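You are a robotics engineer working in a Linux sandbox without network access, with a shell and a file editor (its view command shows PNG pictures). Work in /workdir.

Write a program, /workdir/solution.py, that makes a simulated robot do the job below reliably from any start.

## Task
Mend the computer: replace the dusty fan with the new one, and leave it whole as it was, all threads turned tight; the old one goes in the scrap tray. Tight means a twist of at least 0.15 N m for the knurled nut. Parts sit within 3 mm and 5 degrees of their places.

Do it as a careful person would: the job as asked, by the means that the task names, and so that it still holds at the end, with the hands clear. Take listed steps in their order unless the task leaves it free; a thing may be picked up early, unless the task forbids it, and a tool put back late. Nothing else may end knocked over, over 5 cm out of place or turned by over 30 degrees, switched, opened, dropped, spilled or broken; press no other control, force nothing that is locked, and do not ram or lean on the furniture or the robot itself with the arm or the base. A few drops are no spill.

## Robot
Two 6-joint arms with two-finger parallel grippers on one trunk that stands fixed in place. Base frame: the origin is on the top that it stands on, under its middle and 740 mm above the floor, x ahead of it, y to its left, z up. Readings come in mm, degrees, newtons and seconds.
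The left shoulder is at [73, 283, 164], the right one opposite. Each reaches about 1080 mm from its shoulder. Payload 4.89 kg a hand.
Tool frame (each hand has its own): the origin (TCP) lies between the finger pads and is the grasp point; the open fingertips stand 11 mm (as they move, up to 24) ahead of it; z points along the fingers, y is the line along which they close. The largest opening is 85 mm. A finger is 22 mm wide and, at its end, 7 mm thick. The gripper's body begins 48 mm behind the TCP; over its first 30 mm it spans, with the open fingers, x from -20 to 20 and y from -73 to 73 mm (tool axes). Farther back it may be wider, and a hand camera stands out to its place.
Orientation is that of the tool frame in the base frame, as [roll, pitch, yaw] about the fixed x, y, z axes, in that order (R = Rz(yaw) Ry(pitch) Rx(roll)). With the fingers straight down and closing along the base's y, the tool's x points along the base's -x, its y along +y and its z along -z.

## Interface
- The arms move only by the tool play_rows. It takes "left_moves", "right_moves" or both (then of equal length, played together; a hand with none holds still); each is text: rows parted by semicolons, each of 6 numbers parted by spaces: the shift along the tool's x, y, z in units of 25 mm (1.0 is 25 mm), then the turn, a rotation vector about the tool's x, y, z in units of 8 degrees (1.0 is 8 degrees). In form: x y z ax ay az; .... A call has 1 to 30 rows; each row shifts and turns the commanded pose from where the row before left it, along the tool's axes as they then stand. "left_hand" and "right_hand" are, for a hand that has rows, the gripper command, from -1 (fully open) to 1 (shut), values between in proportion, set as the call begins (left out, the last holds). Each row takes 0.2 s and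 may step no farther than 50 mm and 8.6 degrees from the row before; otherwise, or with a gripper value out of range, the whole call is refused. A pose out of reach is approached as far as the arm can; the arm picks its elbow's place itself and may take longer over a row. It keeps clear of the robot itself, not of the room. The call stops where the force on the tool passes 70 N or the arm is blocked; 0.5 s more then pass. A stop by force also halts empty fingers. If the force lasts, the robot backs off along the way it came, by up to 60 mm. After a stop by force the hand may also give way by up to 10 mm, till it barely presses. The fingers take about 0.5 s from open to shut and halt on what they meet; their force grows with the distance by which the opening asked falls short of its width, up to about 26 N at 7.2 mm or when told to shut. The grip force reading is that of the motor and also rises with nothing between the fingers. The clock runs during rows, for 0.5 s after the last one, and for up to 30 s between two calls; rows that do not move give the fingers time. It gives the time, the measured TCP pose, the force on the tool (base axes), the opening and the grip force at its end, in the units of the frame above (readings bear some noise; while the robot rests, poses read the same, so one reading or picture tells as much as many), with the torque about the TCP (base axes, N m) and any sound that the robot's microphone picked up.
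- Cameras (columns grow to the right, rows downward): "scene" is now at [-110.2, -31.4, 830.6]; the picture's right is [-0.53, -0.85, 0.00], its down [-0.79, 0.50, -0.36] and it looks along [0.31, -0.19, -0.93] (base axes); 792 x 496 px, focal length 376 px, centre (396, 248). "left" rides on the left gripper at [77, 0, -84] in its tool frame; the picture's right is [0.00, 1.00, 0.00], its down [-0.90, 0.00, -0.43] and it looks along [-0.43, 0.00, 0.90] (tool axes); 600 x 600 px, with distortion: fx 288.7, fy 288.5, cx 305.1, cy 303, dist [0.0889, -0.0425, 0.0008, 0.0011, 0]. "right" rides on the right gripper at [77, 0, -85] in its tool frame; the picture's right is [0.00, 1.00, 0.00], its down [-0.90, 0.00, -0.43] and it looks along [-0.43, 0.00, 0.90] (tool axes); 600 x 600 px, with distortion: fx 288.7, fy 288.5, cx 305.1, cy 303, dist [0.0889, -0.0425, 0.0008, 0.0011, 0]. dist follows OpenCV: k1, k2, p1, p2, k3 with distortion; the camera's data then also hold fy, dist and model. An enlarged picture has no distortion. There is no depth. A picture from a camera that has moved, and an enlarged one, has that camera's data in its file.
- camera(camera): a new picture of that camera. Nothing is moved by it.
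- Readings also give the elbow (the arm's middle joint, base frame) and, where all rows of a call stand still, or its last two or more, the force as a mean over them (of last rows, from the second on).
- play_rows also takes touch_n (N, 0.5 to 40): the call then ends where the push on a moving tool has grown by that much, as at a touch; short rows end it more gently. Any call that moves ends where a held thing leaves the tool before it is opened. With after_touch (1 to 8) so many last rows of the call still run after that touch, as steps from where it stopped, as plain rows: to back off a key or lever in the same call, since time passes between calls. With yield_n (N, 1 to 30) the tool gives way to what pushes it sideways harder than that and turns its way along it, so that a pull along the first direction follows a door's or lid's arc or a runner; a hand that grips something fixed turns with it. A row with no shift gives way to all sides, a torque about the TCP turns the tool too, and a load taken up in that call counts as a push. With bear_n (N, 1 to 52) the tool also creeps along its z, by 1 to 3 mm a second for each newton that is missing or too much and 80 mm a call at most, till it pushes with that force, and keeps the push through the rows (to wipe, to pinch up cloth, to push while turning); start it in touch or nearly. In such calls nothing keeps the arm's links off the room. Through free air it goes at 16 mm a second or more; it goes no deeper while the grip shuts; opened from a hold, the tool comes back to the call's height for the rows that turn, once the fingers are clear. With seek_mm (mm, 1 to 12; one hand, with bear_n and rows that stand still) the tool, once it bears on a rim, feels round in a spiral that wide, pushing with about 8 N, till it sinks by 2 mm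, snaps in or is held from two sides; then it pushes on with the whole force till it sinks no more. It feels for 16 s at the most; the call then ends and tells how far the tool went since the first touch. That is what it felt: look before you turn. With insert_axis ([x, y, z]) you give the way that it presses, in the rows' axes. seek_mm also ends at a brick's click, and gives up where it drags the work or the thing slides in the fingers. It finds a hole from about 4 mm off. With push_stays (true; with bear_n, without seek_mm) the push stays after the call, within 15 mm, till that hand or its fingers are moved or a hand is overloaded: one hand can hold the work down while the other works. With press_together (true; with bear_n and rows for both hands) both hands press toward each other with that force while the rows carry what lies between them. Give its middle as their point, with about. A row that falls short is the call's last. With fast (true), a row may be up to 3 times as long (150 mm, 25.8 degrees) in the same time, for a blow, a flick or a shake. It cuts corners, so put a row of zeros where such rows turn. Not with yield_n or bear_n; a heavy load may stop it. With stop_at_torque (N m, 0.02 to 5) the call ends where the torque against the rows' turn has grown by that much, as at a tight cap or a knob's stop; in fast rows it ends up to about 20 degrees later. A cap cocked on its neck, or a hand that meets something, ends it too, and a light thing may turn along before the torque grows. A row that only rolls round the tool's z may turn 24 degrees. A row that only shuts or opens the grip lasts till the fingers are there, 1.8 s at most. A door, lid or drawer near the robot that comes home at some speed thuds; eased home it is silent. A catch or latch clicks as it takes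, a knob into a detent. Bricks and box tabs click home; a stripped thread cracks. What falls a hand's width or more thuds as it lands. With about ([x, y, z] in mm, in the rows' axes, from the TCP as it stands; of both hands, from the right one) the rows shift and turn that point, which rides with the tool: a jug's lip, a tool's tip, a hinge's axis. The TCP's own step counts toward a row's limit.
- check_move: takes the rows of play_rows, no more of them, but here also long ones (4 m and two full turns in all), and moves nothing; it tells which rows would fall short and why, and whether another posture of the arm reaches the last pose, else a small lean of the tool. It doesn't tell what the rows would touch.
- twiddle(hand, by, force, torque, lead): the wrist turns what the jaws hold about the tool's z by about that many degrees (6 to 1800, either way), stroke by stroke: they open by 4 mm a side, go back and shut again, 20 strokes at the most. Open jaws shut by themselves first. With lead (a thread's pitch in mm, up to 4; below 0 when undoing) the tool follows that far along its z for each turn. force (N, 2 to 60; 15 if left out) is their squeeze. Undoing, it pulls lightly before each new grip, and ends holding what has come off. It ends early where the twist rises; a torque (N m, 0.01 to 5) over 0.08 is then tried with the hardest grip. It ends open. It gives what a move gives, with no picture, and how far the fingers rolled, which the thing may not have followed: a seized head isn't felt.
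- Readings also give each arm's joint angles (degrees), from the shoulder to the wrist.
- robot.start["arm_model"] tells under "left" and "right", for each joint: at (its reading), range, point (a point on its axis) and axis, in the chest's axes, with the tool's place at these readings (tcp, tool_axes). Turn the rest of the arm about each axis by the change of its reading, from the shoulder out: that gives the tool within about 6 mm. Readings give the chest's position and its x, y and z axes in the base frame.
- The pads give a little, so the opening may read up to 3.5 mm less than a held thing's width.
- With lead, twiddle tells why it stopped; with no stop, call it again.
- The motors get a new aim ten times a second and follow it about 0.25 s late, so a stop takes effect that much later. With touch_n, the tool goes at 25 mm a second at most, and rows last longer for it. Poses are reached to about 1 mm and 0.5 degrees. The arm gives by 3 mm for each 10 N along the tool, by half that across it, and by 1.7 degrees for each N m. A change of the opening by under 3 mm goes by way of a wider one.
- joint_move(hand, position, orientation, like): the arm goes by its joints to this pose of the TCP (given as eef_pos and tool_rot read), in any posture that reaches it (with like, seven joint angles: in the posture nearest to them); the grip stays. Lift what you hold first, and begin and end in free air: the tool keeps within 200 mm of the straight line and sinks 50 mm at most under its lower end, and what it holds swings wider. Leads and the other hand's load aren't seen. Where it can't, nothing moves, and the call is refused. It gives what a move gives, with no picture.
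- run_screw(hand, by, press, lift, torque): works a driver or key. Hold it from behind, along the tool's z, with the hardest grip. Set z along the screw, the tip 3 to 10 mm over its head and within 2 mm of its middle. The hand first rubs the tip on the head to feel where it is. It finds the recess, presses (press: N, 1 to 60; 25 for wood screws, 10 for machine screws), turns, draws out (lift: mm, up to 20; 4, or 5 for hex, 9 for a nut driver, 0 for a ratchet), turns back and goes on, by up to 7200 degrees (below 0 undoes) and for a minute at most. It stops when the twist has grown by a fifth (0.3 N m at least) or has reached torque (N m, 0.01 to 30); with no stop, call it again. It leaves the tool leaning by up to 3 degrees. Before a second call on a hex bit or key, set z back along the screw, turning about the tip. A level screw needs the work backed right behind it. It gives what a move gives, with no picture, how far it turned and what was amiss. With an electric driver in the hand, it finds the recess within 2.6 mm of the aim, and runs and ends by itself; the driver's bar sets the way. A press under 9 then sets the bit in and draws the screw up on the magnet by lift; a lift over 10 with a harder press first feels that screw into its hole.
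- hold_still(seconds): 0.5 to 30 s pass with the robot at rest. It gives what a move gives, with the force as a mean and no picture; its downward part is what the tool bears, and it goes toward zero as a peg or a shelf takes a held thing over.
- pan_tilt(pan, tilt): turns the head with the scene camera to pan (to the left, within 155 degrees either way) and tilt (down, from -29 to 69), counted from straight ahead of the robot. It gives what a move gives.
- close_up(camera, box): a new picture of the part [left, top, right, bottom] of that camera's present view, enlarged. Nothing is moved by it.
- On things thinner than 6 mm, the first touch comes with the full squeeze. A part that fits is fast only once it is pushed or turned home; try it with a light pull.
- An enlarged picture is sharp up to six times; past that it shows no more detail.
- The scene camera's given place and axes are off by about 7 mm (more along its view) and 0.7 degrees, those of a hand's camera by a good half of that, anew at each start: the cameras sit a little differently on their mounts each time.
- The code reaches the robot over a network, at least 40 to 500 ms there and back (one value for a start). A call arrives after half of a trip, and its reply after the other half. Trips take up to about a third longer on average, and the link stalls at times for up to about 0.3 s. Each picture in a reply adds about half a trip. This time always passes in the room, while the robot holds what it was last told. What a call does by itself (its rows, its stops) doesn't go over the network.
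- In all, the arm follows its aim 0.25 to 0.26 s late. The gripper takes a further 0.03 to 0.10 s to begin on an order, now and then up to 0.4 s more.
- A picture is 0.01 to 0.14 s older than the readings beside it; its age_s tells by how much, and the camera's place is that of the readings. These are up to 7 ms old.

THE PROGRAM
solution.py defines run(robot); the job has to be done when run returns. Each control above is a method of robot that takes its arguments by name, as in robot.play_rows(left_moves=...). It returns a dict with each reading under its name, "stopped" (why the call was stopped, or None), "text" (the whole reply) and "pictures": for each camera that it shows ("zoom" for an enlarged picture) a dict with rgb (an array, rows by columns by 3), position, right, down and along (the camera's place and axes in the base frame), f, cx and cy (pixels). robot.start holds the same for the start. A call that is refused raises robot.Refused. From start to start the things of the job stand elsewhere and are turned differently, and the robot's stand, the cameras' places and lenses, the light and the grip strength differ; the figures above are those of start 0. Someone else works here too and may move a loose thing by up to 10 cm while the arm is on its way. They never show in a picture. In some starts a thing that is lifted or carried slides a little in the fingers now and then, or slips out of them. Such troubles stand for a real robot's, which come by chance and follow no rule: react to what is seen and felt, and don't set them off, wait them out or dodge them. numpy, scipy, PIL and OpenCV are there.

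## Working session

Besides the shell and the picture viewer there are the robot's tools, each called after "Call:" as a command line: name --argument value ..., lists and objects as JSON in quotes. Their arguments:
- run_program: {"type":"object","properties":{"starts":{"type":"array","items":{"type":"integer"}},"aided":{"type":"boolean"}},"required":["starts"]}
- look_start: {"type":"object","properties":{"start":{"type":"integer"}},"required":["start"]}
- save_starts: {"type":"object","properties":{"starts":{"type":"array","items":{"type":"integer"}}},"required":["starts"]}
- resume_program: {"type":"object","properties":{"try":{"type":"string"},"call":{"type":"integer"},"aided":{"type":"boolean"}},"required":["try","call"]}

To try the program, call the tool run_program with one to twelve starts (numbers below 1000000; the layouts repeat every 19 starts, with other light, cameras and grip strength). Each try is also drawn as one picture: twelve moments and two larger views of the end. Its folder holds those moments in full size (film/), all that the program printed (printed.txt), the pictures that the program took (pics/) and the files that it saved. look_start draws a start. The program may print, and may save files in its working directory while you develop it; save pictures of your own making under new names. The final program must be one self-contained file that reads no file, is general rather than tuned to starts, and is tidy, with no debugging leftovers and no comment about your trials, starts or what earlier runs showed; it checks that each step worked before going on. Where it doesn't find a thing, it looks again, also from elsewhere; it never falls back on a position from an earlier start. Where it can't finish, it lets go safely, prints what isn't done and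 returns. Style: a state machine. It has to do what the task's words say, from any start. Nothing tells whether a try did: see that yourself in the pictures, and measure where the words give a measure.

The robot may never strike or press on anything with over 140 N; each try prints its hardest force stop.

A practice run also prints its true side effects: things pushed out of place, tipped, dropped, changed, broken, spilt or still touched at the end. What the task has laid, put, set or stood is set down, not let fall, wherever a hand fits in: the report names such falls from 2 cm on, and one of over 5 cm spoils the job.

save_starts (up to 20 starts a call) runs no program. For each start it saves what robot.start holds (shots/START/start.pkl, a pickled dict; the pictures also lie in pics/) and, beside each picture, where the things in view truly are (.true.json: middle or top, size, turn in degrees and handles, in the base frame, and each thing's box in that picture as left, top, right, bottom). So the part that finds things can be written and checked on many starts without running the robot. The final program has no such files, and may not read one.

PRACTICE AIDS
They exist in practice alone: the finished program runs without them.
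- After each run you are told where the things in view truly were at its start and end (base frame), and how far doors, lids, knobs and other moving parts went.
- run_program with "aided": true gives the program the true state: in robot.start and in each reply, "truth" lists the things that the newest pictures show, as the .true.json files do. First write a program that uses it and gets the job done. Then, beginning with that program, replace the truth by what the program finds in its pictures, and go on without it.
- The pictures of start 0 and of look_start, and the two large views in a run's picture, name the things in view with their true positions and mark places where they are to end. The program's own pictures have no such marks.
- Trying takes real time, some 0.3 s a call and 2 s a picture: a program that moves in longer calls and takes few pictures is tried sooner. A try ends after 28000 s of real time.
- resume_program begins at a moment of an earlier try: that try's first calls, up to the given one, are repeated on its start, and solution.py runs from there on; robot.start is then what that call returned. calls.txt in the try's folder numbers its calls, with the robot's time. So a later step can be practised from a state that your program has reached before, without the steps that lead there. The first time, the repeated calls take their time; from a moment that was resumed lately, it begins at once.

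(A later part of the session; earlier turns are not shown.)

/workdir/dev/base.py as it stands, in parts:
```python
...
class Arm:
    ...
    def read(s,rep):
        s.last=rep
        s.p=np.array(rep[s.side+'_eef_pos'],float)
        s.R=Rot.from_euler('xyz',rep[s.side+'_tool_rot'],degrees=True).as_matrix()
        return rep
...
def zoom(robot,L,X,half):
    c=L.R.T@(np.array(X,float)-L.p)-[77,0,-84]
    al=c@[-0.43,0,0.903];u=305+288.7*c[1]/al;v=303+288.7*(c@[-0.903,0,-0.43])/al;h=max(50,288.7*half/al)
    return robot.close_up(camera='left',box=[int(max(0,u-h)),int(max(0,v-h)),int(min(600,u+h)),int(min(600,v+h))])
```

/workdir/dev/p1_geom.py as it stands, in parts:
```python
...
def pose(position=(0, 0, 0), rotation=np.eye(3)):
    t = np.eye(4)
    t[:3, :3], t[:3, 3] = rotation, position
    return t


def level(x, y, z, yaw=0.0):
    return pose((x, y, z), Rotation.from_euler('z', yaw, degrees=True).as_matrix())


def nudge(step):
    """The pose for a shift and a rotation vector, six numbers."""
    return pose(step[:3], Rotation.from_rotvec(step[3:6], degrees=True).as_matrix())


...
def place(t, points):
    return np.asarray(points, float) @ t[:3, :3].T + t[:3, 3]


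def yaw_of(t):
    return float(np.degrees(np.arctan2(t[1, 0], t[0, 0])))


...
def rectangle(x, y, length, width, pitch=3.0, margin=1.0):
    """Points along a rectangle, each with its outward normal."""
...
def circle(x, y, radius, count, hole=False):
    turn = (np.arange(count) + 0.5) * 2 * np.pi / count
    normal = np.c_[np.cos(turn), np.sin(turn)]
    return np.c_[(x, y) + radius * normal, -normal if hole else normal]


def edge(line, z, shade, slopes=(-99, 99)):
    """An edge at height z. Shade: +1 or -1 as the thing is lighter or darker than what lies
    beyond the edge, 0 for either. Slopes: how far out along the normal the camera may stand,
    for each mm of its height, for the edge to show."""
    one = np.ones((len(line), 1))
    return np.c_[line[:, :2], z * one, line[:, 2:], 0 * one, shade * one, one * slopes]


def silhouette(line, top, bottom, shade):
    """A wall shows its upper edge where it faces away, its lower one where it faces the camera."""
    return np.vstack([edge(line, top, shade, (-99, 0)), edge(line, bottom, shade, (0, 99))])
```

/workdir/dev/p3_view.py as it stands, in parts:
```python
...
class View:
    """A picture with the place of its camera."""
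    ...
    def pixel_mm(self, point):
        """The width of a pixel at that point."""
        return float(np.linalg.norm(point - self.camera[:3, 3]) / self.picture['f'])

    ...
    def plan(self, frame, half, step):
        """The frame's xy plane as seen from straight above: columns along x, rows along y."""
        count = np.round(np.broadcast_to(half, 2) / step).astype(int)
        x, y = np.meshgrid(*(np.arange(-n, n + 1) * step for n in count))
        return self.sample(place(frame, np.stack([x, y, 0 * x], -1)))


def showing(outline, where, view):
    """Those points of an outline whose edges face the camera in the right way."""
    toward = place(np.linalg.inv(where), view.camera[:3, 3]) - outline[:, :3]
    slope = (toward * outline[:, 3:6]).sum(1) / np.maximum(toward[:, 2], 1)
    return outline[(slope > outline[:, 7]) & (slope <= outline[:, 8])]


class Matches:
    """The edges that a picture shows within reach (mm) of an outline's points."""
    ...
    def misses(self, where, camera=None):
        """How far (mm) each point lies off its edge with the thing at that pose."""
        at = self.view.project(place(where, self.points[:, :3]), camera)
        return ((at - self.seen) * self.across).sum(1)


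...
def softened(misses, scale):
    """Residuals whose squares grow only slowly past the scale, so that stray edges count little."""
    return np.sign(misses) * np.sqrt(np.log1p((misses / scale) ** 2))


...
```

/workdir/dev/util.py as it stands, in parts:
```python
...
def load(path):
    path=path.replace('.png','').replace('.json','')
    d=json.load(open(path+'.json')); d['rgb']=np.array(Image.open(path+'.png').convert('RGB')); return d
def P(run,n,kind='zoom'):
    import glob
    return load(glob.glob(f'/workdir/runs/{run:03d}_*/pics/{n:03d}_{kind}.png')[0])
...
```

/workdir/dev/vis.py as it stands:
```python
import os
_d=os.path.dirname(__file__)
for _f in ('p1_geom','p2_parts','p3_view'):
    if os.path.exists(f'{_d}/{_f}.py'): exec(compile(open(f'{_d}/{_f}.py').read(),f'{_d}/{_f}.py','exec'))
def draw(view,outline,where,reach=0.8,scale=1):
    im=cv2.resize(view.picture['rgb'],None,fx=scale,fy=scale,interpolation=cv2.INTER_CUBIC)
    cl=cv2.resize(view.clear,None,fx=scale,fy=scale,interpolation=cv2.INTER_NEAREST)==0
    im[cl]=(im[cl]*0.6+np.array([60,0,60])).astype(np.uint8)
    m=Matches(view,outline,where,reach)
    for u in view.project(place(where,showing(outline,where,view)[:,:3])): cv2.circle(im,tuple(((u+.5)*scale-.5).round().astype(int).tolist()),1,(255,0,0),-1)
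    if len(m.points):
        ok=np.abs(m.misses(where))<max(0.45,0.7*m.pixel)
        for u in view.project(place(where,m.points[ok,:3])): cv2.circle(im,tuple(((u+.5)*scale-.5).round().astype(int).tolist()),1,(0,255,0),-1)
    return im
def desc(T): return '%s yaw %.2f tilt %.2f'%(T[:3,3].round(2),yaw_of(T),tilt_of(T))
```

View /tmp/m1.png

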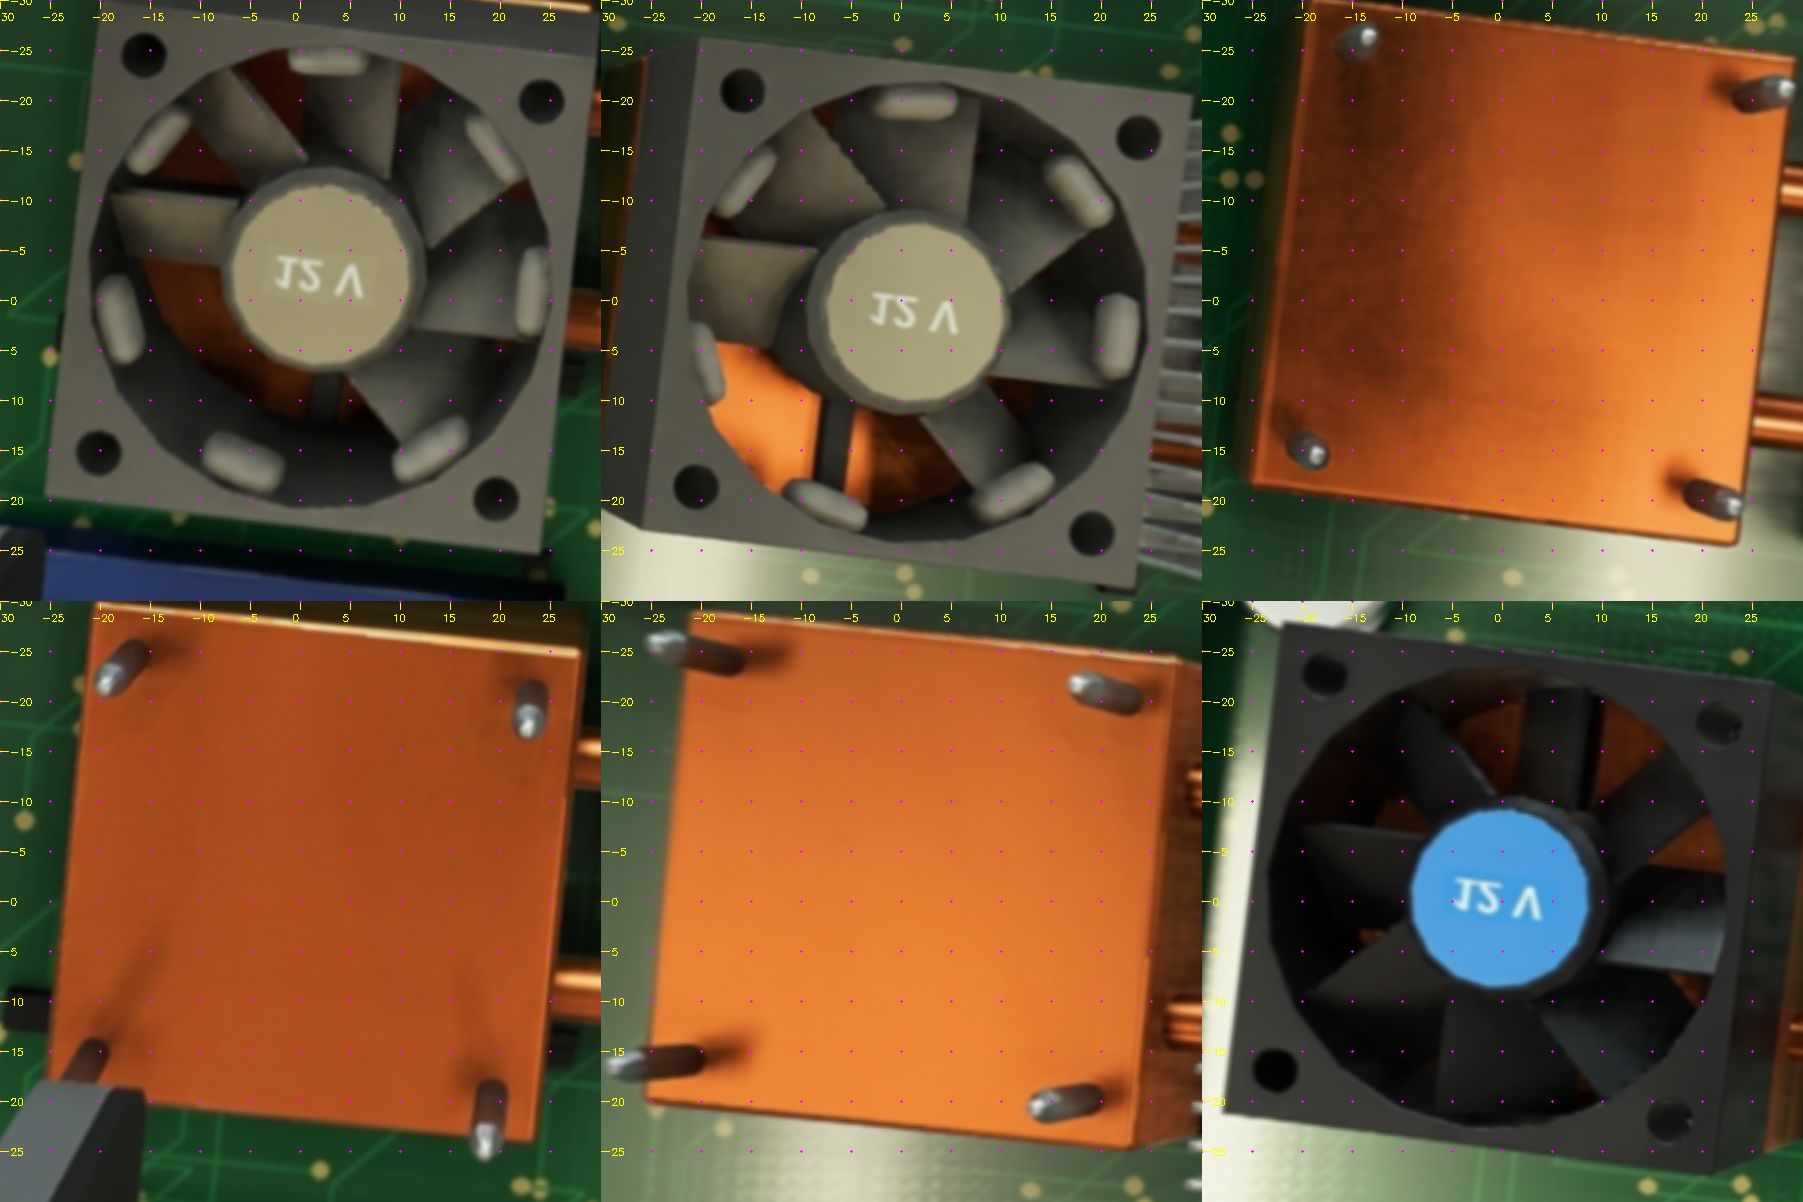

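View /tmp/m2.png

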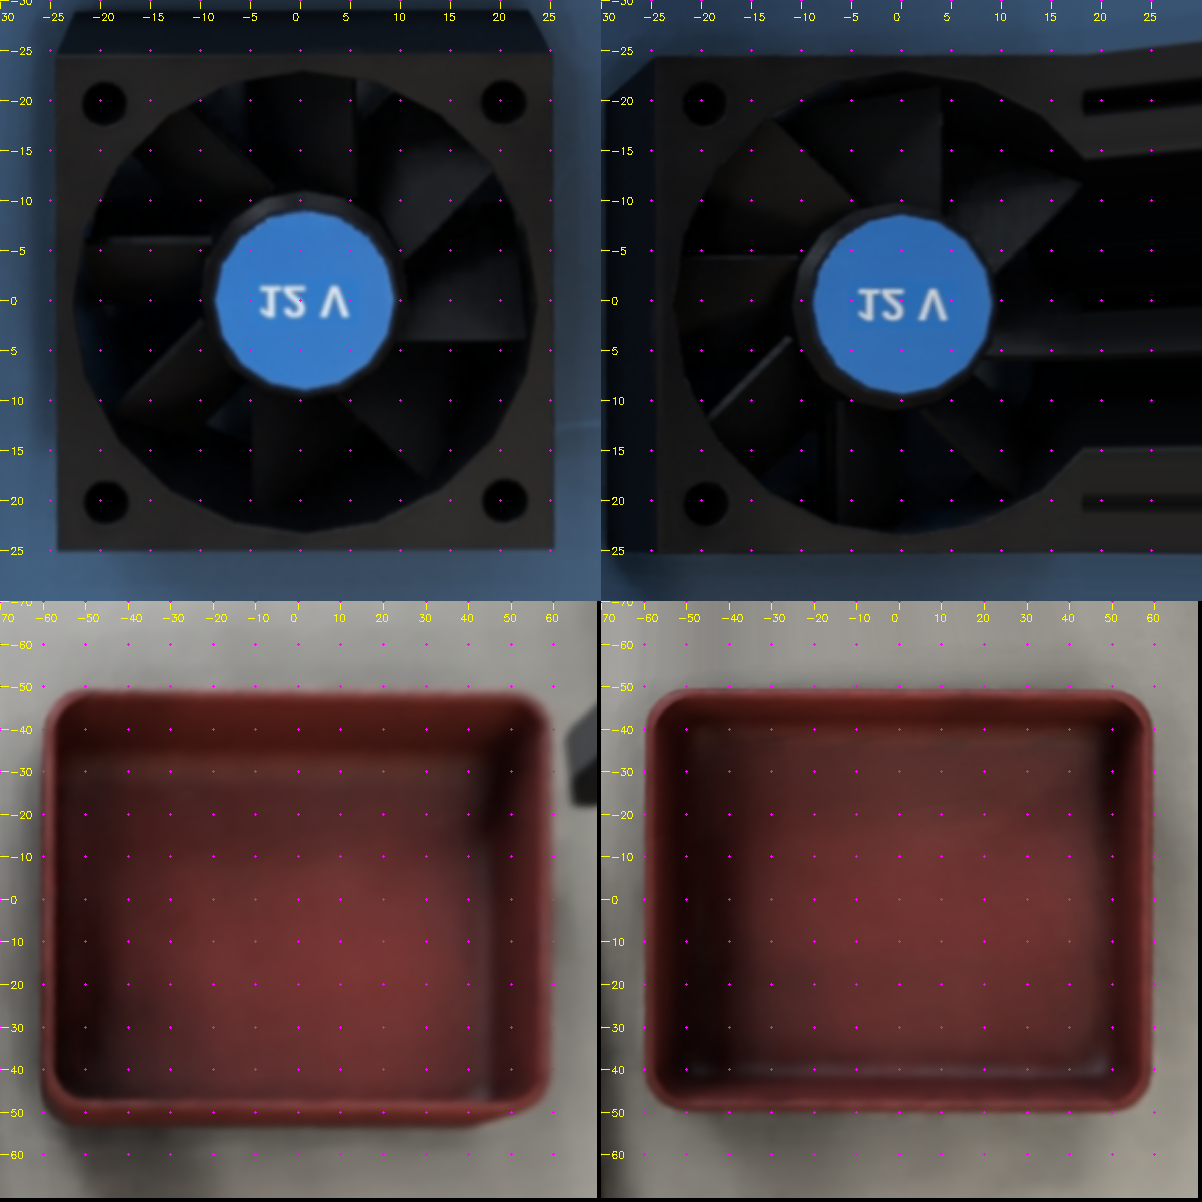

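```bash
cd /workdir && cat > dev/p2_parts.py <<'E'


# ---------------------------------------------------------------- the things of the job
# Each thing's frame has its origin in the middle of its top face. The computer's frame is that
# of the seated duct, with x pointing from the fan to the stud.

FAN_X, STUD_X = -27.6, 32.4


def computer_outline():
    rim_inside = rectangle(2.4, 17.9, 174.5, 144.5, 6, 2) * (1, 1, -1, -1)
    return np.vstack(
        [edge(rectangle(2.4, 17.9, 179.6, 149.6, 6, 2), -19.6, 0, (-99, 0)), edge(rim_inside, -19.6, 1),
         edge(rectangle(-32.5, 61, 67.6, 27.7, 5, 1.5), -27.15, 0, (-99, 0)),
         edge(circle(-67.2, -36.8, 9.55, 14), -28.9, 1)]
        + [edge(rectangle(44.4 + 22 * k, 78.9, 15.55, 19.8, 4, 1.5), -20.3, 1) for k in (-1, 0, 1)]
        + [edge(circle(77.2, -26.05 + 11 * k, 3.8, 8), -23.6, 1) for k in (-1, 0, 1)]
        + [edge(rectangle(-56.5 + 16 * k, 61, 11.1, 14.1, 4, 1.5), -26.2, -1, (-99, 0.1)) for k in range(4)])


def duct_outline():
    rim = rectangle(0, 0, 112.6, 56.6, 3, 1.5)
    return np.vstack([edge(rim, 0, 1, (-99, 0)), edge(rim, 0, 0, (0.15, 99)),
                      edge(rim[rim[:, 2] < 0.5], -13.6, 1, (0.1, 99)),
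                      silhouette(circle(FAN_X, 0, 21.9, 48, hole=True), 0, -2.3, 1),
                      silhouette(circle(STUD_X, 0, 3.2, 12, hole=True), 0, -2.3, 0)])


def nut_outline():
    return silhouette(circle(0, 0, 12.25, 48), -0.8, -7.7, -1)


def fan_outline(shade):
    rim = rectangle(0, 0, 50, 50, 2.5)
    return np.vstack([silhouette(rim, 0, -15, shade), edge(rim, 0, 0, (0.12, 99)),
                      edge(circle(0, 0, 8.9, 32), 0, 1), edge(circle(0, 0, 22.9, 24, hole=True), 0, 1)]
                     + [edge(circle(x, y, 2.2, 6, hole=True), 0, 1) for x in (-20, 20) for y in (-20, 20)])


def tray_outline():
    return np.vstack([edge(rectangle(0, 0, 119.5, 99.5, 4, 12), -1, -1, (-99, 0.25)),
                      edge(rectangle(0, 0, 114, 94, 8, 12) * (1, 1, -1, -1), -1, 1)])
E
cat > dev/p4_search.py <<'E'


def edge_fields(view, frame, half, step):
    """Over a plane: the direction in which it gets lighter, and the doubled direction of its edges."""
    fine = int(np.clip(np.ceil(step / view.pixel_mm(frame[:3, 3]) / 1.5), 1, 4))
    rgb, clear = view.plan(frame, half, step / fine)
    rgb = np.log(cv2.blur(rgb, (fine | 1, fine | 1))[::fine, ::fine] + 20)
    clear = cv2.erode(clear[::fine, ::fine].astype(np.uint8), np.ones((3, 3), np.uint8))
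    gx, gy = cv2.Sobel(rgb, cv2.CV_32F, 1, 0, scale=1 / 8), cv2.Sobel(rgb, cv2.CV_32F, 0, 1, scale=1 / 8)
    lx, ly = gx.mean(2), gy.mean(2)
    light = clear / (np.hypot(lx, ly) + 0.05)
    either = clear / ((gx ** 2 + gy ** 2).mean(2) + 0.05 ** 2)
    fields = lx * light, ly * light, (gx ** 2 - gy ** 2).mean(2) * either, 2 * (gx * gy).mean(2) * either
    return [cv2.GaussianBlur(field, (0, 0), 0.5) for field in fields]


def sweep(view, outline, around, half, turn, step, count=4):
    """The level poses at which an outline matches the picture best, within half (mm) of a pose
    and turn (degrees) to either side of its yaw."""
    radius = np.hypot(outline[:, 0], outline[:, 1]).max()
    cells, margin = int(np.ceil(half / step)), int(np.ceil(radius / step)) + 1
    size, fields = 2 * cells + 1, {}
    best, best_yaw = np.full((size, size), -1, np.float32), np.zeros((size, size))
    stride = max(1, round(len(outline) / 220))
    steps = int(np.ceil(np.radians(turn) * radius / (1.6 * step)))
    for yaw in yaw_of(around) + np.linspace(-turn, turn, 2 * steps + 1):
        points = showing(outline[::stride], level(*around[:3, 3], yaw), view)
        spin = level(0, 0, 0, yaw)
        score = np.zeros((size, size), np.float32)
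        for at, (nx, ny, _), shade in zip(place(spin, points[:, :3]), place(spin, points[:, 3:6]), points[:, 6]):
            height = 3 * round(at[2] / 3)
            if height not in fields:
                frame = pose(around[:3, 3] + (0, 0, height))
                fields[height] = edge_fields(view, frame, (cells + margin) * step, step)
            u, v = margin + round(at[0] / step), margin + round(at[1] / step)
            lx, ly, c, s = (field[v:v + size, u:u + size] for field in fields[height])
            a, b, wa, wb = (lx, ly, -shade * nx, -shade * ny) if shade else (c, s, nx * nx - ny * ny, 2 * nx * ny)
            score += cv2.addWeighted(a, float(wa), b, float(wb), 0)
        score /= len(points)
        best_yaw[score > best] = yaw
        best = np.maximum(best, score)
    found = []
    for _ in range(count):
        v, u = np.unravel_index(best.argmax(), best.shape)
        if best[v, u] < 0.1:
            break
        found.append(level(*around[:3, 3] + ((u - cells) * step, (v - cells) * step, 0), best_yaw[v, u]))
        print('   cand %.2f'%best[v,u],desc(found[-1])) if DEBUG else None
        cv2.circle(best, (int(u), int(v)), int(np.ceil(8 / step)), -1, -1)
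    return found
E
sed -i "s/'p3_view')/'p3_view','p4_search')/; s/^import os$/import os\nDEBUG=False/" dev/vis.py
cat > dev/t5.py <<'E'
import sys,glob,time,pickle; sys.path.insert(0,'dev')
from util import *
import vis
from vis import *
vis.DEBUG=True
def shift(o,p): o=o.copy(); o[:,:3]+=p; return o
O=np.vstack([computer_outline(),duct_outline()[:-24],shift(nut_outline(),(STUD_X,0,13.8))])
for s in map(int,sys.argv[1:]):
    v=View(load(f'shots/{s}/pics/000_scene.png'))
    T={t['name']:t for t in json.load(open(f'shots/{s}/pics/000_scene.true.json'))['things'] if 'centre' in t}
    for name,o,z,turn,step,c,half in (('air duct',O,53,180,3,(280,0),330),('fan',fan_outline(-1),22,45,2,(250,-50),300),('scrap tray',tray_outline(),26,90,3,(250,-100),330)):
        t=time.time()
        print(s,name,T.get(name,{}).get('centre'),T.get(name,{}).get('yaw'))
        cs=sweep(v,o,level(*c,z,0),half,turn,step,3)
        print('     t=%.1f'%(time.time()-t),[ (w[:2,3].round().tolist(),round(yaw_of(w)),round(float(sp),2)) for w,sp,n in [fit(v,o,k,[5,5,1,.2,.2,5],(4,3)) for k in cs]])
E
python3 dev/t5.py 0 5 9 17 3
```

```text
0 air duct [146.0, 132.0, 46.0] -90.0
   cand 0.71 [145. 117.  53.] yaw -88.94 tilt 0.00
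   cand 0.30 [145. 105.  53.] yaw -88.94 tilt 0.00
   cand 0.27 [136. 114.  53.] yaw -101.65 tilt 0.00
     t=1.6 [([145.0, 117.0], -90, 0.85), ([145.0, 106.0], -90, 0.47), ([136.0, 113.0], -102, 0.3)]
0 fan [217.0, -42.0, 18.0] -42.0
   cand 0.66 [216. -58.  22.] yaw -40.00 tilt 0.00
   cand 0.37 [212. 178.  22.] yaw 0.00 tilt 0.00
   cand 0.37 [212. 132.  22.] yaw 0.00 tilt 0.00
     t=0.4 [([217.0, -58.0], -42, 0.72), ([212.0, 178.0], 0, 0.39), ([214.0, 131.0], -3, 0.34)]
0 scrap tray None None
   cand 0.76 [ 178. -238.   26.] yaw 86.25 tilt 0.00
   cand 0.61 [ 160. -235.   26.] yaw 86.25 tilt 0.00
   cand 0.55 [181. 140.  26.] yaw -90.00 tilt 0.00
     t=0.3 [([177.0, -239.0], 86, 0.61), ([162.0, -237.0], 86, 0.59), ([180.0, 140.0], -90, 0.43)]
5 air duct [146.0, 132.0, 46.0] -90.0
   cand 0.69 [136. 135.  53.] yaw -91.06 tilt 0.00
   cand 0.34 [145. 132.  53.] yaw -88.94 tilt 0.00
   cand 0.28 [139. 123.  53.] yaw -82.59 tilt 0.00
     t=1.5 [([136.0, 134.0], -90, 0.77), ([146.0, 134.0], -90, 0.3), ([139.0, 123.0], -83, 0.32)]
5 fan [219.0, -97.0, 18.0] 5.0
   cand 0.57 [ 210. -100.   22.] yaw 5.00 tilt 0.00
   cand 0.42 [206. 146.  22.] yaw 0.00 tilt 0.00
   cand 0.39 [ 208. -108.   22.] yaw -5.00 tilt 0.00
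     t=0.4 [([211.0, -99.0], 5, 0.77), ([207.0, 148.0], -3, 0.46), ([208.0, -111.0], -3, 0.31)]
5 scrap tray None None
   cand 0.76 [ 142. -226.   26.] yaw -82.50 tilt 0.00
   cand 0.54 [ 19. -10.  26.] yaw -15.00 tilt 0.00
   cand 0.52 [ 127. -229.   26.] yaw -82.50 tilt 0.00
     t=0.3 [([142.0, -227.0], -83, 0.71), ([19.0, -10.0], -16, 0.3), ([128.0, -229.0], -83, 0.61)]
9 air duct [246.0, 132.0, 46.0] -90.0
   cand 0.72 [253. 138.  53.] yaw -91.06 tilt 0.00
   cand 0.31 [253. 123.  53.] yaw -91.06 tilt 0.00
   cand 0.30 [253. 186.  53.] yaw -91.06 tilt 0.00
     t=1.5 [([252.0, 137.0], -90, 0.88), ([252.0, 121.0], -90, 0.5), ([252.0, 187.0], -90, 0.41)]
9 fan [246.0, -76.0, 18.0] 154.0
   cand 0.65 [254. -74.  22.] yaw -25.00 tilt 0.00
   cand 0.42 [252. -66.  22.] yaw -15.00 tilt 0.00
   cand 0.39 [214. 204.  22.] yaw 0.00 tilt 0.00
     t=0.4 [([255.0, -73.0], -25, 0.91), ([253.0, -68.0], -13, 0.39), ([216.0, 206.0], 0, 0.37)]
9 scrap tray [266.0, -231.0, 13.0] -90.0
   cand 0.77 [ 274. -226.   26.] yaw -90.00 tilt 0.00
   cand 0.62 [ 259. -226.   26.] yaw -90.00 tilt 0.00
   cand 0.53 [ 283. -229.   26.] yaw 82.50 tilt 0.00
     t=0.3 [([275.0, -228.0], -90, 0.57), ([260.0, -228.0], -92, 0.52), ([278.0, -229.0], 87, 0.49)]
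17 air duct [196.0, 32.0, 46.0] -90.0
   cand 0.69 [193.  33.  53.] yaw -88.94 tilt 0.00
   cand 0.28 [193.  15.  53.] yaw -93.18 tilt 0.00
   cand 0.28 [193.  84.  53.] yaw -91.06 tilt 0.00
     t=1.5 [([195.0, 33.0], -90, 0.88), ([194.0, 14.0], -91, 0.46), ([194.0, 83.0], -89, 0.43)]
17 fan [70.0, -147.0, 8.0] 64.0
   cand 0.71 [  68. -146.   22.] yaw -25.00 tilt 0.00
   cand 0.41 [  62. -152.   22.] yaw -20.00 tilt 0.00
   cand 0.38 [  60. -144.   22.] yaw -25.00 tilt 0.00
     t=0.4 [([68.0, -145.0], -25, 0.69), ([64.0, -153.0], -23, 0.42), ([60.0, -141.0], -26, 0.37)]
17 scrap tray [165.0, -330.0, 13.0] -87.0
   cand 0.51 [232.  56.  26.] yaw -90.00 tilt 0.00
   cand 0.50 [-11.   5.  26.] yaw -22.50 tilt 0.00
   cand 0.49 [31. -7. 26.] yaw -11.25 tilt 0.00
     t=0.3 [([230.0, 59.0], -90, 0.46), ([-11.0, 4.0], -22, 0.3), ([32.0, -7.0], -12, 0.27)]
3 air duct [196.0, 32.0, 46.0] -90.0
   cand 0.71 [208.  42.  53.] yaw -91.06 tilt 0.00
   cand 0.31 [205.  24.  53.] yaw -93.18 tilt 0.00
   cand 0.28 [211.  33.  53.] yaw -84.71 tilt 0.00
     t=1.5 [([207.0, 41.0], -90, 0.85), ([206.0, 23.0], -92, 0.45), ([209.0, 34.0], -85, 0.38)]
3 fan [151.0, -183.0, 18.0] 59.0
   cand 0.68 [ 160. -174.   22.] yaw -30.00 tilt 0.00
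   cand 0.42 [ 166. -180.   22.] yaw -40.00 tilt 0.00
   cand 0.38 [ 158. -182.   22.] yaw -15.00 tilt 0.00
     t=0.4 [([161.0, -175.0], -32, 0.8), ([166.0, -179.0], -35, 0.38), ([158.0, -180.0], -11, 0.31)]
3 scrap tray None None
   cand 0.51 [-2. 14. 26.] yaw -22.50 tilt 0.00
   cand 0.51 [244.  62.  26.] yaw -90.00 tilt 0.00
   cand 0.49 [40.  2. 26.] yaw -15.00 tilt 0.00
     t=0.3 [([0.0, 13.0], -24, 0.26), ([244.0, 63.0], -92, 0.42), ([42.0, 1.0], -14, 0.22)]
```

```bash
cd /workdir && for r in 006 011 012; do echo "== $r"; sed -n '/^def run/,$p' runs/${r}_start9/solution.py; done; cut -c1-210 runs/011_start9/printed.txt | tail -42; cut -c1-250 runs/012_start9/printed.txt | tail -30
```

```text
== 006
def run(robot):
    L=Arm(robot,'left')
    t0=time.time()
    L.go([350,200,340],down(180))
    D=np.array([246,132,53.]); N=np.array([246,100,0.])
    for yaw,z in ((180,130),(90,110),(10,120),(180,110),(270,110),(310,120),(180,110)):
        L.go([246,132,z],down(yaw)); L.play([[0]*6])
        zoom(robot,L,D,70)
    L.fine(N+[0,0,110],down(180),hand=opening(42))
    L.roll(L.j6()+150)
    L.fine(N+[0,0,79.5])
    z=79.5
    for k in range(20):
        L.grip(1,2)
        L.roll(-300); L.show('stroke %d'%k)
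        P=L.cp.copy()
        r=L.go(P+[0,0,7],step=1,touch_n=3)
        tr(r,'knurled nut','air duct')
        if not r['stopped']: break
        z+=300/360
        L.play(L.rows(P+[0,0,300/360],L.cR)+[[0]*6],hand=opening(40))
        L.roll(300); L.show('back'); print('real',time.time()-t0)
    L.go(N+[0,0,105]); L.roll(L.j6()-40)
    L.go(N+[0,0,105],down(180))
    robot.camera(camera='left'); r=zoom(robot,L,L.p-[0,0,20],30); tr(r,'knurled nut')
== 011
def run(robot):
    L=Arm(robot,'left')
    L.go([461,-1,60],down(180)); L.go([484,47,60]); L.fine([484,47,28]); L.grip(1,2); pic(robot,L,[484,47,10],30,'knurled nut')
    L.go([484,47,100]); N=np.array([246,101,0])
    L.go(N+[0,0,100]); pic(robot,L,N+[0,0,80],30,'knurled nut')
    L.roll(L.j6()-150)
    for off in ((2,0),(0,-1.2),(0,0)):
        L.fine(N+[off[0],off[1],97]); 
        r=L.go(L.cp-[0,0,15],step=2,touch_n=5); tr(r,'knurled nut','class computer')
        if L.p[2]>89.5:
            r=L.play([[0]*6]*3,bear_n=8,seek_mm=4); L.show('seek'); tr(r,'knurled nut','class computer')
        if off!=(0,0): L.go(L.cp+[0,0,8],step=5)
    for k in range(12):
        r=L.roll(300,bear_n=4,stop_at_torque=0.1); L.show('stroke %d'%k); tr(r,'knurled nut','class computer')
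        if r['stopped']: break
        L.grip(opening(40),1); L.roll(L.j6()-150); L.grip(1,2)
    robot.camera(camera='left')
== 012
def run(robot):
    L=Arm(robot,'left')
    L.grip(opening(40),1); L.fine([245,102,81],down(-114)); 
    for k in range(5):
        L.roll(L.j6()-150,hand=opening(40)); L.grip(opening(21.5),2)
        r=L.roll(300,stop_at_torque=0.08); L.show('stroke %d'%k); tr(r,'knurled nut','class computer')
        if r['stopped']: break
        L.grip(opening(40),1)
    L.grip(opening(40),1); L.roll(L.j6()-60); L.grip(1,2)
    L.roll(-8); L.show('back'); L.roll(-8); L.show('back');L.roll(-8); L.show('back'); tr(L.last,'knurled nut','class computer')
    for k in range(22):
        L.cR=L.cR@Rot.from_euler('z',3,degrees=True).as_matrix()
        r=L.play([[0,0,0,0,0,3/8]]+[[0]*6]*3); print(k,r['left_tool_rot'][2],r['left_ft_torque'],r['left_ft_force'],[(t['yaw'],t['centre']) for t in r['truth'] if t['name'] in ('knurled nut','class computer')])
        if abs(r['left_ft_torque'][2])>0.5: break
    L.grip(opening(40),1); L.roll(-20)
    L.twiddle(by=90,force=15,torque=0.25,lead=1); tr(L.last,'knurled nut','class computer')
    robot.camera(camera='left')
go [246.5  99.6  82. ] t 338.6 [246.1  99.9  92.5] [180.0, -0.6, -68.4] F [-0.5, 0.4, 0.5] T [0.0, -0.01, 0.04] gap 24.4 43.8
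     > stopped in row 4 (left hand): the force on the tool changed by as much as was asked; the commanded pose now lies on the row's line, as far along as the tool got
     truth knurled nut [246.0, 100.0, 71.0] yaw 95.0 tilt 1 [64.0, 78.0]
     truth class computer [264.0, 131.0, 37.0] yaw -90.0 tilt 0 [10.0, 64.0]
STOP stopped in row 3 (left hand): it sank and bears again, or is held from two sides; the commanded pose is now the measured one
seek t 342.2 [245.8 101.   86. ] [179.9, -0.3, -68.5] F [0.4, -0.3, 0.6] T [-0.01, 0.0, 0.0] gap 24.4 43.9
     > the left tool went since the first touch: [-0.4, 1.3, -6.3]
     > stopped in row 3 (left hand): it sank and bears again, or is held from two sides; the commanded pose is now the measured one
     truth knurled nut [246.0, 101.0, 65.0] yaw 95.0 tilt 0 [58.0, 72.0]
     truth class computer [264.0, 131.0, 37.0] yaw -90.0 tilt 0 [10.0, 64.0]
go [245.8 101.   94. ] t 343.2 [246.7 101.4  93.8] [179.9, -0.3, -68.5] F [0.5, 0.3, -0.4] T [0.02, -0.03, 0.01] gap 24.4 44.0
fine(0) [246. 101.  97.] cmd [246. 101.  97.] t 343.9 [245.5 101.2  96.6] [179.9, -0.3, -68.5] F [-0.6, 0.2, -1.6] T [-0.02, -0.01, -0.01] gap 24.4 43.9
STOP stopped in row 7 (left hand): the force on the tool changed by as much as was asked; the commanded pose now lies on the row's line, as far along as the tool got
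go [246. 101.  82.] t 346.0 [245.3 101.1  86.2] [179.9, -0.3, -68.5] F [0.7, 0.1, -0.2] T [0.05, 0.01, -0.01] gap 24.4 43.6
     > stopped in row 7 (left hand): the force on the tool changed by as much as was asked; the commanded pose now lies on the row's line, as far along as the tool got
     truth knurled nut [245.0, 101.0, 65.0] yaw 95.0 tilt 0 [58.0, 72.0]
     truth class computer [263.0, 131.0, 37.0] yaw -90.0 tilt 0 [10.0, 64.0]
stroke 0 t 349.6 [245.7 101.2  85.2] [179.8, 0.3, -8.6] F [-4.7, 0.5, 3.6] T [0.01, 0.03, 0.03] gap 24.1 43.7
     truth knurled nut [245.0, 101.0, 64.0] yaw 156.0 tilt 0 [57.0, 71.0]
     truth class computer [263.0, 131.0, 37.0] yaw -90.0 tilt 0 [10.0, 64.0]
grip 0.06 t 351.0 [245.7 101.2  85.1] [179.7, 0.2, -8.6] F [-0.5, -0.5, 0.1] T [-0.05, -0.03, 0.0] gap 40.2 0.0
grip 1.00 t 355.3 [245.4 101.2  84.3] [-180.0, -0.2, -68.1] F [-2.0, -1.5, -0.2] T [-0.05, 0.01, 0.04] gap 24.3 43.5
stroke 1 t 358.9 [245.4 101.3  83.5] [179.8, 0.0, -8.3] F [-1.4, -2.0, 3.4] T [-0.01, 0.03, 0.03] gap 24.3 43.5
     truth knurled nut [245.0, 101.0, 64.0] yaw -144.0 tilt 0 [57.0, 71.0]
     truth class computer [263.0, 131.0, 37.0] yaw -90.0 tilt 0 [10.0, 64.0]
grip 0.06 t 360.3 [245.4 101.3  83.4] [179.7, 0.0, -8.5] F [1.0, 0.3, 0.0] T [-0.01, 0.01, -0.02] gap 40.1 0.0
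grip 1.00 t 364.6 [245.4 101.5  82. ] [179.7, -0.3, -68.0] F [-2.2, -1.3, 0.0] T [0.0, 0.05, 0.03] gap 23.7 43.9
stroke 2 t 368.2 [245.5 101.3  81.3] [179.8, 0.2, -7.8] F [-4.1, -3.8, 3.5] T [0.04, 0.04, 0.0] gap 23.7 43.8
     truth knurled nut [245.0, 101.0, 63.0] yaw -83.0 tilt 0 [56.0, 70.0]
     truth class computer [264.0, 131.0, 37.0] yaw -90.0 tilt 0 [10.0, 64.0]
grip 0.06 t 369.6 [245.5 101.3  81.3] [179.9, 0.2, -7.8] F [0.3, -0.5, -0.2] T [0.03, 0.02, -0.01] gap 40.3 0.1
grip 1.00 t 374.0 [245.2 101.8  79.2] [180.0, -0.2, -68.5] F [-1.8, -1.4, 0.9] T [0.01, 0.0, -0.03] gap 24.1 44.4
stroke 3 t 377.5 [245.1 101.6  78.4] [179.8, 0.2, -8.8] F [-4.7, 0.3, 3.6] T [0.03, 0.16, -0.03] gap 24.1 43.7
     truth knurled nut [245.0, 101.0, 62.0] yaw -23.0 tilt 0 [55.0, 69.0]
     truth class computer [264.0, 131.0, 37.0] yaw -90.0 tilt 0 [10.0, 64.0]
grip 0.06 t 379.3 [245.1 101.6  78.4] [179.8, 0.2, -8.9] F [0.3, 0.5, 0.4] T [0.0, -0.02, 0.0] gap 40.1 0.1
grip 1.00 t 383.6 [244.6 102.3  77.3] [179.7, -0.2, -68.0] F [-1.8, -0.2, 2.2] T [0.02, 0.01, -0.03] gap 24.0 43.8
STOP stopped in row 4 (left hand): the torque grew by the amount asked; the commanded pose is now the measured one
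stroke 4 t 384.9 [245.  102.3  77.3] [-180.0, -0.1, -114.4] F [-0.1, 0.6, 1.1] T [-0.02, -0.03, 0.03] gap 24.0 43.5
     > stopped in row 4 (left hand): the torque grew by the amount asked; the commanded pose is now the measured one
     truth knurled nut [245.0, 102.0, 62.0] yaw -69.0 tilt 0 [55.0, 69.0]
     truth class computer [263.0, 131.0, 37.0] yaw -91.0 tilt 0 [10.0, 64.0]
     truth class computer [262.0, 132.0, 37.0] yaw -91.0 tilt 0 [10.0, 64.0]
0 -137.6 [-0.11, -0.07, 0.03] [-1.0, 3.5, 0.9] [(126.0, [244.0, 102.0, 60.0]), (-91.0, [262.0, 132.0, 37.0])]
1 -140.4 [-0.09, -0.07, 0.02] [-0.1, 4.8, 1.2] [(123.0, [244.0, 102.0, 60.0]), (-91.0, [262.0, 132.0, 37.0])]
2 -143.4 [0.15, 0.07, 0.01] [0.8, -0.5, 0.1] [(120.0, [244.0, 102.0, 60.0]), (-91.0, [262.0, 132.0, 37.0])]
3 -146.4 [-0.11, -0.06, -0.01] [-3.3, 4.3, -0.6] [(117.0, [244.0, 102.0, 60.0]), (-91.0, [262.0, 132.0, 37.0])]
4 -149.5 [-0.05, -0.03, 0.0] [-3.7, 3.9, 0.5] [(113.0, [244.0, 102.0, 60.0]), (-91.0, [262.0, 132.0, 37.0])]
5 -152.4 [-0.1, 0.05, 0.02] [-4.1, 3.9, 1.5] [(110.0, [244.0, 102.0, 60.0]), (-91.0, [262.0, 132.0, 37.0])]
6 -155.7 [-0.05, -0.04, 0.04] [-0.6, 3.4, 0.6] [(107.0, [244.0, 102.0, 60.0]), (-91.0, [262.0, 131.0, 37.0])]
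7 -158.4 [-0.1, -0.04, 0.06] [-0.1, 4.3, 0.7] [(104.0, [244.0, 102.0, 60.0]), (-91.0, [262.0, 131.0, 37.0])]
8 -161.4 [-0.04, 0.0, -0.01] [-1.4, 4.5, 0.7] [(101.0, [244.0, 102.0, 60.0]), (-91.0, [262.0, 131.0, 37.0])]
9 -164.6 [-0.04, 0.02, 0.04] [-0.4, 4.3, -0.2] [(98.0, [244.0, 102.0, 60.0]), (-91.0, [262.0, 131.0, 37.0])]
10 -167.5 [-0.07, -0.02, 0.05] [-0.9, 1.1, 1.9] [(95.0, [244.0, 102.0, 60.0]), (-91.0, [262.0, 131.0, 37.0])]
11 -170.5 [-0.13, 0.03, 0.06] [0.4, 4.3, 0.5] [(92.0, [244.0, 102.0, 60.0]), (-91.0, [262.0, 131.0, 37.0])]
12 -173.5 [0.07, 0.03, 0.05] [0.6, 0.3, 0.2] [(89.0, [244.0, 102.0, 60.0]), (-91.0, [262.0, 131.0, 37.0])]
13 -176.5 [0.15, -0.03, 0.02] [1.3, -0.9, 0.7] [(86.0, [244.0, 102.0, 60.0]), (-91.0, [262.0, 131.0, 37.0])]
14 -179.5 [-0.01, -0.09, 0.08] [2.3, 1.2, 0.4] [(83.0, [244.0, 102.0, 60.0]), (-91.0, [262.0, 131.0, 37.0])]
15 177.4 [0.0, -0.03, 0.03] [0.0, -0.8, -1.4] [(79.0, [244.0, 102.0, 60.0]), (-91.0, [262.0, 131.0, 37.0])]
16 174.6 [-0.07, -0.02, 0.11] [-0.1, 1.6, -1.1] [(77.0, [243.0, 102.0, 60.0]), (-91.0, [262.0, 132.0, 37.0])]
17 171.7 [-0.01, 0.05, 0.11] [-1.0, 2.3, -1.5] [(74.0, [243.0, 102.0, 60.0]), (-92.0, [262.0, 131.0, 37.0])]
18 168.7 [0.07, 0.06, 0.07] [0.0, 0.1, -1.6] [(71.0, [244.0, 101.0, 60.0]), (-91.0, [263.0, 131.0, 37.0])]
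19 165.5 [0.0, 0.1, 0.1] [-1.4, 0.2, -1.2] [(68.0, [244.0, 101.0, 60.0]), (-91.0, [263.0, 130.0, 37.0])]
20 162.6 [0.19, -0.17, 0.06] [0.0, -1.6, -0.2] [(65.0, [244.0, 101.0, 60.0]), (-91.0, [263.0, 130.0, 37.0])]
21 159.7 [-0.13, 0.07, 0.18] [-1.6, 0.9, 0.2] [(62.0, [244.0, 101.0, 60.0]), (-91.0, [263.0, 130.0, 37.0])]
grip 0.06 t 454.8 [244.3 100.7  80.8] [-179.9, -0.3, 159.2] F [-0.2, -0.1, 1.0] T [0.02, 0.01, 0.0] gap 40.3 0.1
twiddle {'by': 90, 'force': 15, 'torque': 0.25, 'lead': 1} t 467.4 [244.9 100.7  80.5] [-179.9, -0.2, 167.4] F [0.1, 0.3, -0.1] T [0.01, 0.02, 0.02] gap 37.2 0.0
     > fingers rolled: 1.0
     > strokes: 2
     > stopped: the twist at the wrist rose to the torque asked for
     truth knurled nut [244.0, 101.0, 60.0] yaw 62.0 tilt 0 [53.0, 67.0]
     truth class computer [263.0, 130.0, 37.0] yaw -91.0 tilt 0 [10.0, 64.0]
```

```bash
cd /workdir && cat > dev/t6.py <<'E'
import sys,glob,time,pickle,itertools; sys.path.insert(0,'dev')
from util import *
from vis import *
def shift(o,p): o=o.copy(); o[:,:3]+=p; return o
O=np.vstack([computer_outline(),duct_outline()[:-24],shift(nut_outline(),(STUD_X,0,13.8))])
data={}
for run in ('016_start4','016_start11'):
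    fix,W=pickle.load(open(f'/tmp/cal_{run}.pkl','rb'))
    V=[View(load(f),nudge(fix)) for f in sorted(glob.glob(f'runs/{run}/pics/*zoom.png'))[:11]]
    data[run]=(fix,W,[Matches(v,O,W,0.8) for v in V])
def solve(M,W):
    x=np.zeros(12)
    for sc in (4,.3):
        x=least_squares(lambda x:np.concatenate([softened(m.misses(W@nudge(x[6:]),m.view.given@nudge(x[:6])),sc)*(4 if sc>1 else 1) for m in M]+[x[:6]/[4,4,4,.5,.5,.5],x[9:11]/0.2]),x,method='lm').x
    return x
for sub in ((0,4,6,8),(0,5,6,7),(0,4,6,8,9),(0,5,6,8),(0,4,7),(0,3,4,6,8,10),(0,5,6,7,9)):
    for run,(fix,W,M) in data.items():
        x=solve([M[k] for k in sub],W)
        p=np.array([0,10,125.]); print(sub,run,'err at work point',place(nudge(x[:6]),p)-place(nudge(fix),p),x[6:])
# start 9 with priors
V=[View(P(6,n)) for n in (4,8,11,15,18,22,26)]
W=level(246,132,53,-90)
M=[Matches(v,O,fit(v,O,W,[9,9,9,3,3,3],(6,4,3,1.5,.8))[0],0.8) for v in V]
x=np.zeros(12)
for sc in (3,.5,.2):
    x=least_squares(lambda x:np.concatenate([softened(m.misses(W@nudge(x[6:]),m.view.given@nudge(x[:6])),sc) for m in M]+[[x[8]*10,x[11]*100]]),x).x
print(x[:6],desc(W@nudge(x[6:])))
pickle.dump((x[:6],W@nudge(x[6:])),open('/tmp/cal_006_start9.pkl','wb'))
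E
python3 dev/t6.py; python3 - <<'E'
import re
s=open('/workdir/dev/t4.py').read()
s=re.sub(r"V=\[View\(P\(6.*?F=nudge\(x\[:6\]\)", "F=nudge(pickle.load(open('/tmp/cal_006_start9.pkl','rb'))[0])", s, flags=re.S)
open('/workdir/dev/t4.py','w').write(s)
E
python3 dev/t4.py
```

```text
(0, 4, 6, 8) 016_start4 err at work point [-0.04  0.02 -0.21] [ 0.08 -0.1   0.17  0.02 -0.06  0.18]
(0, 4, 6, 8) 016_start11 err at work point [-0.09 -0.07  0.07] [ 0.1   0.05 -0.14  0.02 -0.05  0.24]
(0, 5, 6, 7) 016_start4 err at work point [-0.05 -0.04  0.08] [ 0.01  0.09 -0.1   0.03 -0.05  0.06]
(0, 5, 6, 7) 016_start11 err at work point [-0.04  0.15 -0.26] [ 0.02 -0.    0.23 -0.01 -0.08  0.22]
(0, 4, 6, 8, 9) 016_start4 err at work point [-0.03 -0.03  0.13] [-0.01 -0.01 -0.11 -0.02 -0.04  0.13]
(0, 4, 6, 8, 9) 016_start11 err at work point [-0.05 -0.11  0.18] [ 0.03  0.06 -0.24  0.01 -0.04  0.17]
(0, 5, 6, 8) 016_start4 err at work point [ 0.02 -0.06  0.02] [ 0.09  0.01 -0.05  0.03 -0.08  0.28]
(0, 5, 6, 8) 016_start11 err at work point [-0.1  -0.07  0.04] [ 0.09  0.05 -0.1   0.02 -0.08  0.24]
(0, 4, 7) 016_start4 err at work point [-0.14 -3.41  7.11] [-0.01  0.03 -7.91  0.   -0.02 -0.07]
(0, 4, 7) 016_start11 err at work point [-0.19  0.91 -1.82] [ 0.23  0.01  1.98 -0.02 -0.03  0.73]
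(0, 3, 4, 6, 8, 10) 016_start4 err at work point [-0.    0.09 -0.26] [ 0.09 -0.11  0.25 -0.01 -0.04  0.13]
(0, 3, 4, 6, 8, 10) 016_start11 err at work point [ 0.03 -0.03  0.01] [-0.   -0.03 -0.02 -0.02 -0.03  0.01]
(0, 5, 6, 7, 9) 016_start4 err at work point [-0.01 -0.01 -0.02] [-0.06  0.07  0.02  0.05 -0.03 -0.03]
(0, 5, 6, 7, 9) 016_start11 err at work point [-0.03  0.14 -0.2 ] [ 0.    0.02  0.19  0.01 -0.06  0.17]
[ 3.18 -0.12 -3.44  0.22 -0.31  0.14] [246.53 130.84  53.  ] yaw -90.00 tilt 0.06
110 [247.26 131.14  52.9 ] yaw -89.52 tilt 0.13 0.8563218390804598 174
138 [247.68 131.11  52.86] yaw -89.64 tilt 0.22 0.7787610619469026 226
141 [247.34 131.23  53.03] yaw -89.57 tilt 0.18 0.780952380952381 210
167 [247.25 131.36  53.26] yaw -89.57 tilt 0.18 0.8190954773869347 199
170 [247.58 131.41  52.67] yaw -89.68 tilt 0.22 0.7298578199052133 211
176 [247.64 131.43  52.9 ] yaw -89.49 tilt 0.12 0.6790123456790124 162
227 [247.23 132.37  52.82] yaw -89.77 tilt 0.17 0.8373493975903614 166
```

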